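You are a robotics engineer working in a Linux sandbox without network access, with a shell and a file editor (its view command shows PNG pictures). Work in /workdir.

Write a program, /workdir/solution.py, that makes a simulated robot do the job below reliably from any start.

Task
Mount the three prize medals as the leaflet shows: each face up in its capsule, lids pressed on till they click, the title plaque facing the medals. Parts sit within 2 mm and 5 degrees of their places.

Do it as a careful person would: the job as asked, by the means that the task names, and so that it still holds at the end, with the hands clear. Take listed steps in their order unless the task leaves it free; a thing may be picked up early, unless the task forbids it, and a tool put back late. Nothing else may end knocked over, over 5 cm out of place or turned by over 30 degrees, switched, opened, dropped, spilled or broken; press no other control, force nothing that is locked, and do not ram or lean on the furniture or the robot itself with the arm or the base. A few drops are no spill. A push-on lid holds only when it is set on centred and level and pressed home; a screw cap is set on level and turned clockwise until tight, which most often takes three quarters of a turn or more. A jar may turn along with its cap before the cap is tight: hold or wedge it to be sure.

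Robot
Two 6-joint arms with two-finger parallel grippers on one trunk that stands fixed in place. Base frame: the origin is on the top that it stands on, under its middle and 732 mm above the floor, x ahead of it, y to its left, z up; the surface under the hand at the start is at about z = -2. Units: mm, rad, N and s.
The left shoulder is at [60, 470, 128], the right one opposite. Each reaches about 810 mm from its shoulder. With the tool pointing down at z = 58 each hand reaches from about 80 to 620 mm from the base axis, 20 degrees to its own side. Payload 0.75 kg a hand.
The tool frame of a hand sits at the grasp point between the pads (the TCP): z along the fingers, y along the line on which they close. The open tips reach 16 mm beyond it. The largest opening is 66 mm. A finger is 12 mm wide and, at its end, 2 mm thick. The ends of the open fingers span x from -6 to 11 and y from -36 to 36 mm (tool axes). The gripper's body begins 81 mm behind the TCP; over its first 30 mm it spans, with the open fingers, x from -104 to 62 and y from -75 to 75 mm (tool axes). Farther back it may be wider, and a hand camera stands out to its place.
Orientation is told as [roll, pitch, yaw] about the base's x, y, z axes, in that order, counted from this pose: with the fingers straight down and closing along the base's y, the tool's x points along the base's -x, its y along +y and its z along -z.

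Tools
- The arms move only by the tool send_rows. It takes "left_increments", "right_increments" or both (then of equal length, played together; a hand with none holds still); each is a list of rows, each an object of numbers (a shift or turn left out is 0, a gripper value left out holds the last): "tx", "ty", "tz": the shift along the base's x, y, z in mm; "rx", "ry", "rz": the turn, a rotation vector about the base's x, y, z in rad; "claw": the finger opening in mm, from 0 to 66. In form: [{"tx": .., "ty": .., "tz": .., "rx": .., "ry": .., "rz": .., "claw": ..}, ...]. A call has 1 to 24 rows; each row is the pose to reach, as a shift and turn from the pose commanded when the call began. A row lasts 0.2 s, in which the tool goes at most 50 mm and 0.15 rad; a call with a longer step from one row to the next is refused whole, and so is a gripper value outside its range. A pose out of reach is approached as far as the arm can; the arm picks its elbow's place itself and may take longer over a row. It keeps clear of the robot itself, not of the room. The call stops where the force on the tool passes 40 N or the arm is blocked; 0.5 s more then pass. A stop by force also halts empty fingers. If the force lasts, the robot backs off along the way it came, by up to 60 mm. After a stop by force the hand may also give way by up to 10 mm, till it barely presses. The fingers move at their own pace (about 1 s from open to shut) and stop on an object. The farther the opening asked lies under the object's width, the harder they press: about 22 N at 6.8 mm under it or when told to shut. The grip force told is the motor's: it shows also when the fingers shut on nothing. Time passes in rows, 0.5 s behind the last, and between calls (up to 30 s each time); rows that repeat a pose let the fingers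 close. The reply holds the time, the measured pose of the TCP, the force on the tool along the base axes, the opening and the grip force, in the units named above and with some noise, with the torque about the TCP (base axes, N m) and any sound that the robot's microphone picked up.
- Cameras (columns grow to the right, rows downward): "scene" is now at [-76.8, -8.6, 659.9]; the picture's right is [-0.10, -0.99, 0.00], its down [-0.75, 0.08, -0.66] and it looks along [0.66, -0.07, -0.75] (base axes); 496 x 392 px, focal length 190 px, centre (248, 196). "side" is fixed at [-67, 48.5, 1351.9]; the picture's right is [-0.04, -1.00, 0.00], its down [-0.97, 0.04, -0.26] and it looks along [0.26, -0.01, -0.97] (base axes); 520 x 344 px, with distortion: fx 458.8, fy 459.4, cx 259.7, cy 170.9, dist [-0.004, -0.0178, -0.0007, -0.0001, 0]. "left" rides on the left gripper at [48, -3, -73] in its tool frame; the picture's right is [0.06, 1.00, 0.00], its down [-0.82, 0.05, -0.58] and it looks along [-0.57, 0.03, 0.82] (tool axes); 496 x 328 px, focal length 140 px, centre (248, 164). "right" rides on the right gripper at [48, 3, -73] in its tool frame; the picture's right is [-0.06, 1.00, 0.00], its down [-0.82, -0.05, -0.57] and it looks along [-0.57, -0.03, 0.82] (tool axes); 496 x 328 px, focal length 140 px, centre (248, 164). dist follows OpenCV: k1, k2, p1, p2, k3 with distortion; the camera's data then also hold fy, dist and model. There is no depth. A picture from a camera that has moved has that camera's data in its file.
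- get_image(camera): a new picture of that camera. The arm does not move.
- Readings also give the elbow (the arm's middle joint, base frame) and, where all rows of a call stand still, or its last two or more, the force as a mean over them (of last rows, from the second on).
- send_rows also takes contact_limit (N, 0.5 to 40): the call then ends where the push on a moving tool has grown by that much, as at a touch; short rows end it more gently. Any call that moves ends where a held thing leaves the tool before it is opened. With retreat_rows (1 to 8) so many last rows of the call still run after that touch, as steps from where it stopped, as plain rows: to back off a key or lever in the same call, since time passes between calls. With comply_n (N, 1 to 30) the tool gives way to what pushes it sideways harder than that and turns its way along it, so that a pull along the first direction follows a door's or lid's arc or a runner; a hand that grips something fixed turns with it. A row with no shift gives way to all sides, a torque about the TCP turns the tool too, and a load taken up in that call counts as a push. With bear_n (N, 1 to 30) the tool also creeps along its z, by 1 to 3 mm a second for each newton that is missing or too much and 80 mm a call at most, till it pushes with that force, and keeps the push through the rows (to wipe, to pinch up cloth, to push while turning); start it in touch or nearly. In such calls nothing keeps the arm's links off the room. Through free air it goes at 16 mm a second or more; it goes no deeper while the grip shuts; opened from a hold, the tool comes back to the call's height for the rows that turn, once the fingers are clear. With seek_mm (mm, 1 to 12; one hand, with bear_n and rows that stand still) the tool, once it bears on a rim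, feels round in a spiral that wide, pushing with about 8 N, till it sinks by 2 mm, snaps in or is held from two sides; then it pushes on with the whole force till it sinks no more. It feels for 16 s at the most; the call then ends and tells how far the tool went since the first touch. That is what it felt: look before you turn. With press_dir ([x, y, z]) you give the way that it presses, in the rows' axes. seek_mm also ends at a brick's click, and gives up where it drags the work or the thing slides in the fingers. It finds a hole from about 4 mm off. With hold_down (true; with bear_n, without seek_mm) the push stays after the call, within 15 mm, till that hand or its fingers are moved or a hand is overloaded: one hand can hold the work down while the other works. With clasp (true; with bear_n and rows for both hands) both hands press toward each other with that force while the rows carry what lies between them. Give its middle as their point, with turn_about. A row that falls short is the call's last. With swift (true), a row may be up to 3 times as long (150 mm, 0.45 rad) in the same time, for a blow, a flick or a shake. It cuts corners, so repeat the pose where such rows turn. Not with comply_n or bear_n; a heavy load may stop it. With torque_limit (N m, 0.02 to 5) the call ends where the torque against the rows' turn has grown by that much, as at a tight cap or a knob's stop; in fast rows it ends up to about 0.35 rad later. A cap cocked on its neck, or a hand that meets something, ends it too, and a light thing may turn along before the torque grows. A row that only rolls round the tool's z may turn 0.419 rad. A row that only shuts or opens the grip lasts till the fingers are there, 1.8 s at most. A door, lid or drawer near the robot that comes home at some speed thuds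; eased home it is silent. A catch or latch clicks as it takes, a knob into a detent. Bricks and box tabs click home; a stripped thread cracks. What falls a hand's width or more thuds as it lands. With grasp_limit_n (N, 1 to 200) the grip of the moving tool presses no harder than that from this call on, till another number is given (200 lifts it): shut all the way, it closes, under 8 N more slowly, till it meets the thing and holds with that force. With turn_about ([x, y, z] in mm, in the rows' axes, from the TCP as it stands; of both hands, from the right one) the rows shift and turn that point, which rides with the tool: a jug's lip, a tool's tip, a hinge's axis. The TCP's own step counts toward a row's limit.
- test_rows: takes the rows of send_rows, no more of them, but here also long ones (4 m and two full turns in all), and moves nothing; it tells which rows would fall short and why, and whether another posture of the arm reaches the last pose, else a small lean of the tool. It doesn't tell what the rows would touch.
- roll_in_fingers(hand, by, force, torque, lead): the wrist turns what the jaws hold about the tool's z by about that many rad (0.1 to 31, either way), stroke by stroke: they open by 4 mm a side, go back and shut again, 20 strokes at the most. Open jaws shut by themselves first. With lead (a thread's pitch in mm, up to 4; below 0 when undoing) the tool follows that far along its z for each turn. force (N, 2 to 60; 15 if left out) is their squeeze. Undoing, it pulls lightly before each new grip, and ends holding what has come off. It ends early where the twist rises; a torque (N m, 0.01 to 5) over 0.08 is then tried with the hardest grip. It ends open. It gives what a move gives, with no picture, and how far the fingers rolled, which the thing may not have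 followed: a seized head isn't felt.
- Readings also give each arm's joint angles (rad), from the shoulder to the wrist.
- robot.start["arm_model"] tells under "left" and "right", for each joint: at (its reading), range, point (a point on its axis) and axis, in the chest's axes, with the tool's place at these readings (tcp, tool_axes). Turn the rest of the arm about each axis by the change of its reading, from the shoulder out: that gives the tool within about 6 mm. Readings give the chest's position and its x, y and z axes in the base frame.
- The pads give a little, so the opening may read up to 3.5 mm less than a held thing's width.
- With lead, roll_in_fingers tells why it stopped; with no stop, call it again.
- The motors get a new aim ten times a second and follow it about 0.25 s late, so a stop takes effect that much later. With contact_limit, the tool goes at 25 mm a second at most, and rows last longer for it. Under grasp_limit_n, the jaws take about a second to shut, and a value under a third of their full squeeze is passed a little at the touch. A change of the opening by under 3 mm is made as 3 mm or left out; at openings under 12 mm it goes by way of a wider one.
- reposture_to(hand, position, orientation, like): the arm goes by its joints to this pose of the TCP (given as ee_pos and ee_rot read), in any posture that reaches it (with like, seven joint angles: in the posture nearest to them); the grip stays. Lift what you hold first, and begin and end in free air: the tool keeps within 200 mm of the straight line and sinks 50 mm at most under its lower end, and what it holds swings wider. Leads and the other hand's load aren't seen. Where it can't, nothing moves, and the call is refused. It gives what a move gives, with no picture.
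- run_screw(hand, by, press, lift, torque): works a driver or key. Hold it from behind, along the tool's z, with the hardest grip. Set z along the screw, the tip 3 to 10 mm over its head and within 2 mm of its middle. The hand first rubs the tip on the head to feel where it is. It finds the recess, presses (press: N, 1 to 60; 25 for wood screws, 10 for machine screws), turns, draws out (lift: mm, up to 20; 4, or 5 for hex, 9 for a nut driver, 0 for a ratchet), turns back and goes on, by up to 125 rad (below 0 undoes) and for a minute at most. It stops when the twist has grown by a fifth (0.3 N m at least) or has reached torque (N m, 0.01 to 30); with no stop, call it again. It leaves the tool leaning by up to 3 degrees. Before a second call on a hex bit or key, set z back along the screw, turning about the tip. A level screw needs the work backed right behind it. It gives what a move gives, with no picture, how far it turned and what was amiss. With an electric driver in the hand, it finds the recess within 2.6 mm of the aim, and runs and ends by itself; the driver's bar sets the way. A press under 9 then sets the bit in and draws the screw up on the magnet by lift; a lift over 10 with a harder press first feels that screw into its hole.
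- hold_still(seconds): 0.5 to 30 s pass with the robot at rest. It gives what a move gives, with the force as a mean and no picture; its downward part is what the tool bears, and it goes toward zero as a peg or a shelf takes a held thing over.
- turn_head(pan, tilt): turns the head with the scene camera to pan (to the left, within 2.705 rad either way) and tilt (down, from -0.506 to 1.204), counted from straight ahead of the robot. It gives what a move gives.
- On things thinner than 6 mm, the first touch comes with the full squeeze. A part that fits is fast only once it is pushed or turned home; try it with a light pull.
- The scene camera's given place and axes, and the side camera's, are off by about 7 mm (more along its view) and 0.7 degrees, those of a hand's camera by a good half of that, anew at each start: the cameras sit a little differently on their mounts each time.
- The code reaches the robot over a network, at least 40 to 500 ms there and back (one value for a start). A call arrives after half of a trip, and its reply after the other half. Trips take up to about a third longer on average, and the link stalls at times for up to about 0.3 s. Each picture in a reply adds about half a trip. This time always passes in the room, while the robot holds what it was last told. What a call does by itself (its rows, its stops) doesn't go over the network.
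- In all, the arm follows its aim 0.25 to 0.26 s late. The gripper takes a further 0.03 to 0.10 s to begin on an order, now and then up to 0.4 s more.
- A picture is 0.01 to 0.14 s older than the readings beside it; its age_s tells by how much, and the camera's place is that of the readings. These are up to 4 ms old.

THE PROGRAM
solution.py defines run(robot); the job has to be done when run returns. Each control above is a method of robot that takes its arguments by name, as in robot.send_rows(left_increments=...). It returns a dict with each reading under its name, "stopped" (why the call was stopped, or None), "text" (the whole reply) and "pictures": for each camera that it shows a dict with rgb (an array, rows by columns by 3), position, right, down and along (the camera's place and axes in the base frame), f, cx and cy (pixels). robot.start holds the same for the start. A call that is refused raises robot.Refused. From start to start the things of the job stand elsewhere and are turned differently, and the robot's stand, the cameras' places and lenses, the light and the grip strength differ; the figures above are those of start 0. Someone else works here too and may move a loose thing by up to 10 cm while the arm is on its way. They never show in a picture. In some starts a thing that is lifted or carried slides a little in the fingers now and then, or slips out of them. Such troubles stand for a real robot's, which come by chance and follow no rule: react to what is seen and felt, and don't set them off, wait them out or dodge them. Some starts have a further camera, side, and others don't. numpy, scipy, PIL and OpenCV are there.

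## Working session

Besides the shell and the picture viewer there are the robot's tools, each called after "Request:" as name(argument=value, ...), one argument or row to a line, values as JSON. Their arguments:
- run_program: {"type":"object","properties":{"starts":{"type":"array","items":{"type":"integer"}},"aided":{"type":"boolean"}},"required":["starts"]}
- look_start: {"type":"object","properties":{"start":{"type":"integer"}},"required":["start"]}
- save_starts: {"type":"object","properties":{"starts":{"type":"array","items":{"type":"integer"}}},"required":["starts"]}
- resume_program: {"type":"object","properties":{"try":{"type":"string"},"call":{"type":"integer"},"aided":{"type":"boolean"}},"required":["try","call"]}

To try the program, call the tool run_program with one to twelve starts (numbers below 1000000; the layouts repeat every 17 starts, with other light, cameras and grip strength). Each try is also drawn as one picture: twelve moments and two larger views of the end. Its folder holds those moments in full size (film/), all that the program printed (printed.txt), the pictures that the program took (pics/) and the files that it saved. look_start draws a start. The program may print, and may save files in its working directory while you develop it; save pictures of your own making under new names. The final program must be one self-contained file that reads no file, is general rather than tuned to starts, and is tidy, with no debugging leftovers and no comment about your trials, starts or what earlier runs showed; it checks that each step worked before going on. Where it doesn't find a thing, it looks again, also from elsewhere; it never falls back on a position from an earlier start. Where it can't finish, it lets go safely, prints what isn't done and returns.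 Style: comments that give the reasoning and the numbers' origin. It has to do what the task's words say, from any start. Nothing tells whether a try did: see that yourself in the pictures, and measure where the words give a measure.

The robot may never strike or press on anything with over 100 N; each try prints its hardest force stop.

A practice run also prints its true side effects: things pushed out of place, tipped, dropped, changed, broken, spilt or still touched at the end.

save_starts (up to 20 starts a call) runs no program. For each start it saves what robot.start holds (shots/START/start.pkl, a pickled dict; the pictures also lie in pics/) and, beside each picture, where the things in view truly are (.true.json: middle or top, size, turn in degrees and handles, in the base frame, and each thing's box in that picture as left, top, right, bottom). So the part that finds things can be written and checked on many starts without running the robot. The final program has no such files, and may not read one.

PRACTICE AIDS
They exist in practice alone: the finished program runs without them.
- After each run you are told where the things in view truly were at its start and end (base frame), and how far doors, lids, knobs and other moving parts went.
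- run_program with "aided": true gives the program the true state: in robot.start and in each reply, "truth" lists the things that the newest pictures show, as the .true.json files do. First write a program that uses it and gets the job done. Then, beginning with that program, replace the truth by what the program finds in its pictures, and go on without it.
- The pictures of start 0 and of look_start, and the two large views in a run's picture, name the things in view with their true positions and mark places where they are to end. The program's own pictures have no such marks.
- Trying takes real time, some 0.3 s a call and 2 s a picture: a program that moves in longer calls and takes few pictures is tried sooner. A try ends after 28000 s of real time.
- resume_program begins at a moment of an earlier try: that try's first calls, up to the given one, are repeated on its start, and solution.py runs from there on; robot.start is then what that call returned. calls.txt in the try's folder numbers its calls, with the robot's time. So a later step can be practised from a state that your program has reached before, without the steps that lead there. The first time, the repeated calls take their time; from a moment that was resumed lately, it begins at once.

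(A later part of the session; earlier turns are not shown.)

View /workdir/v/end.png

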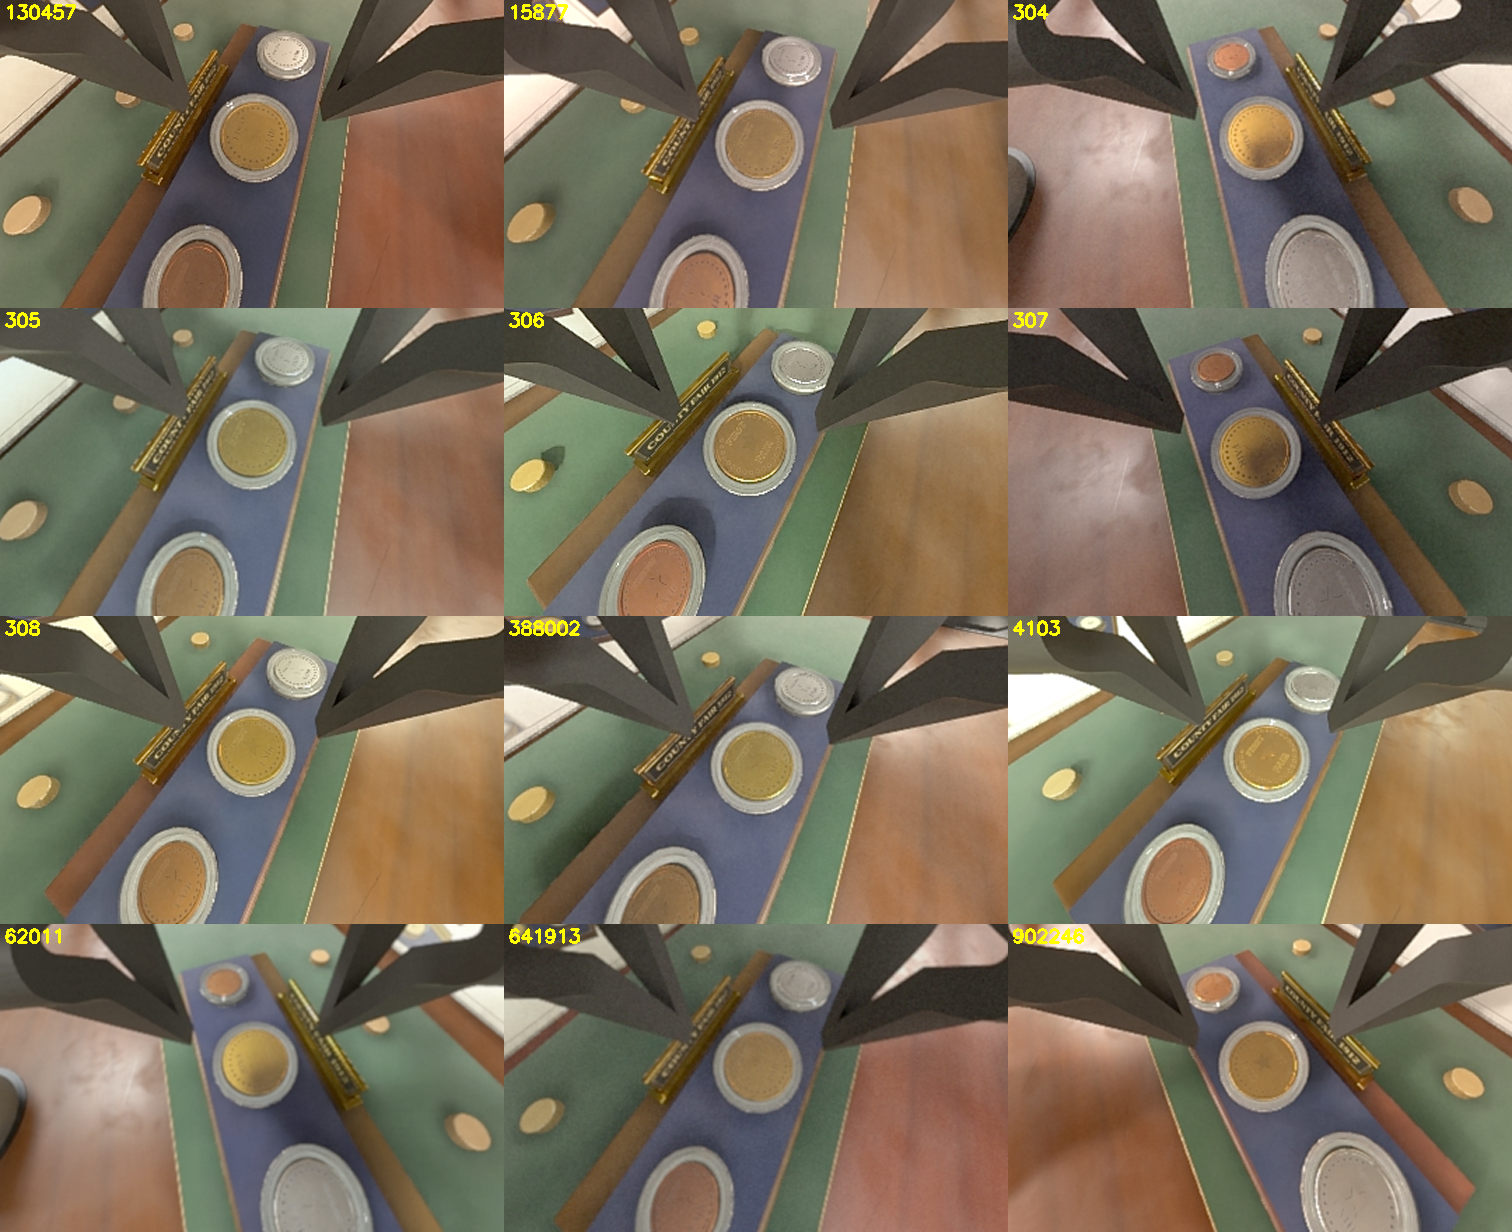

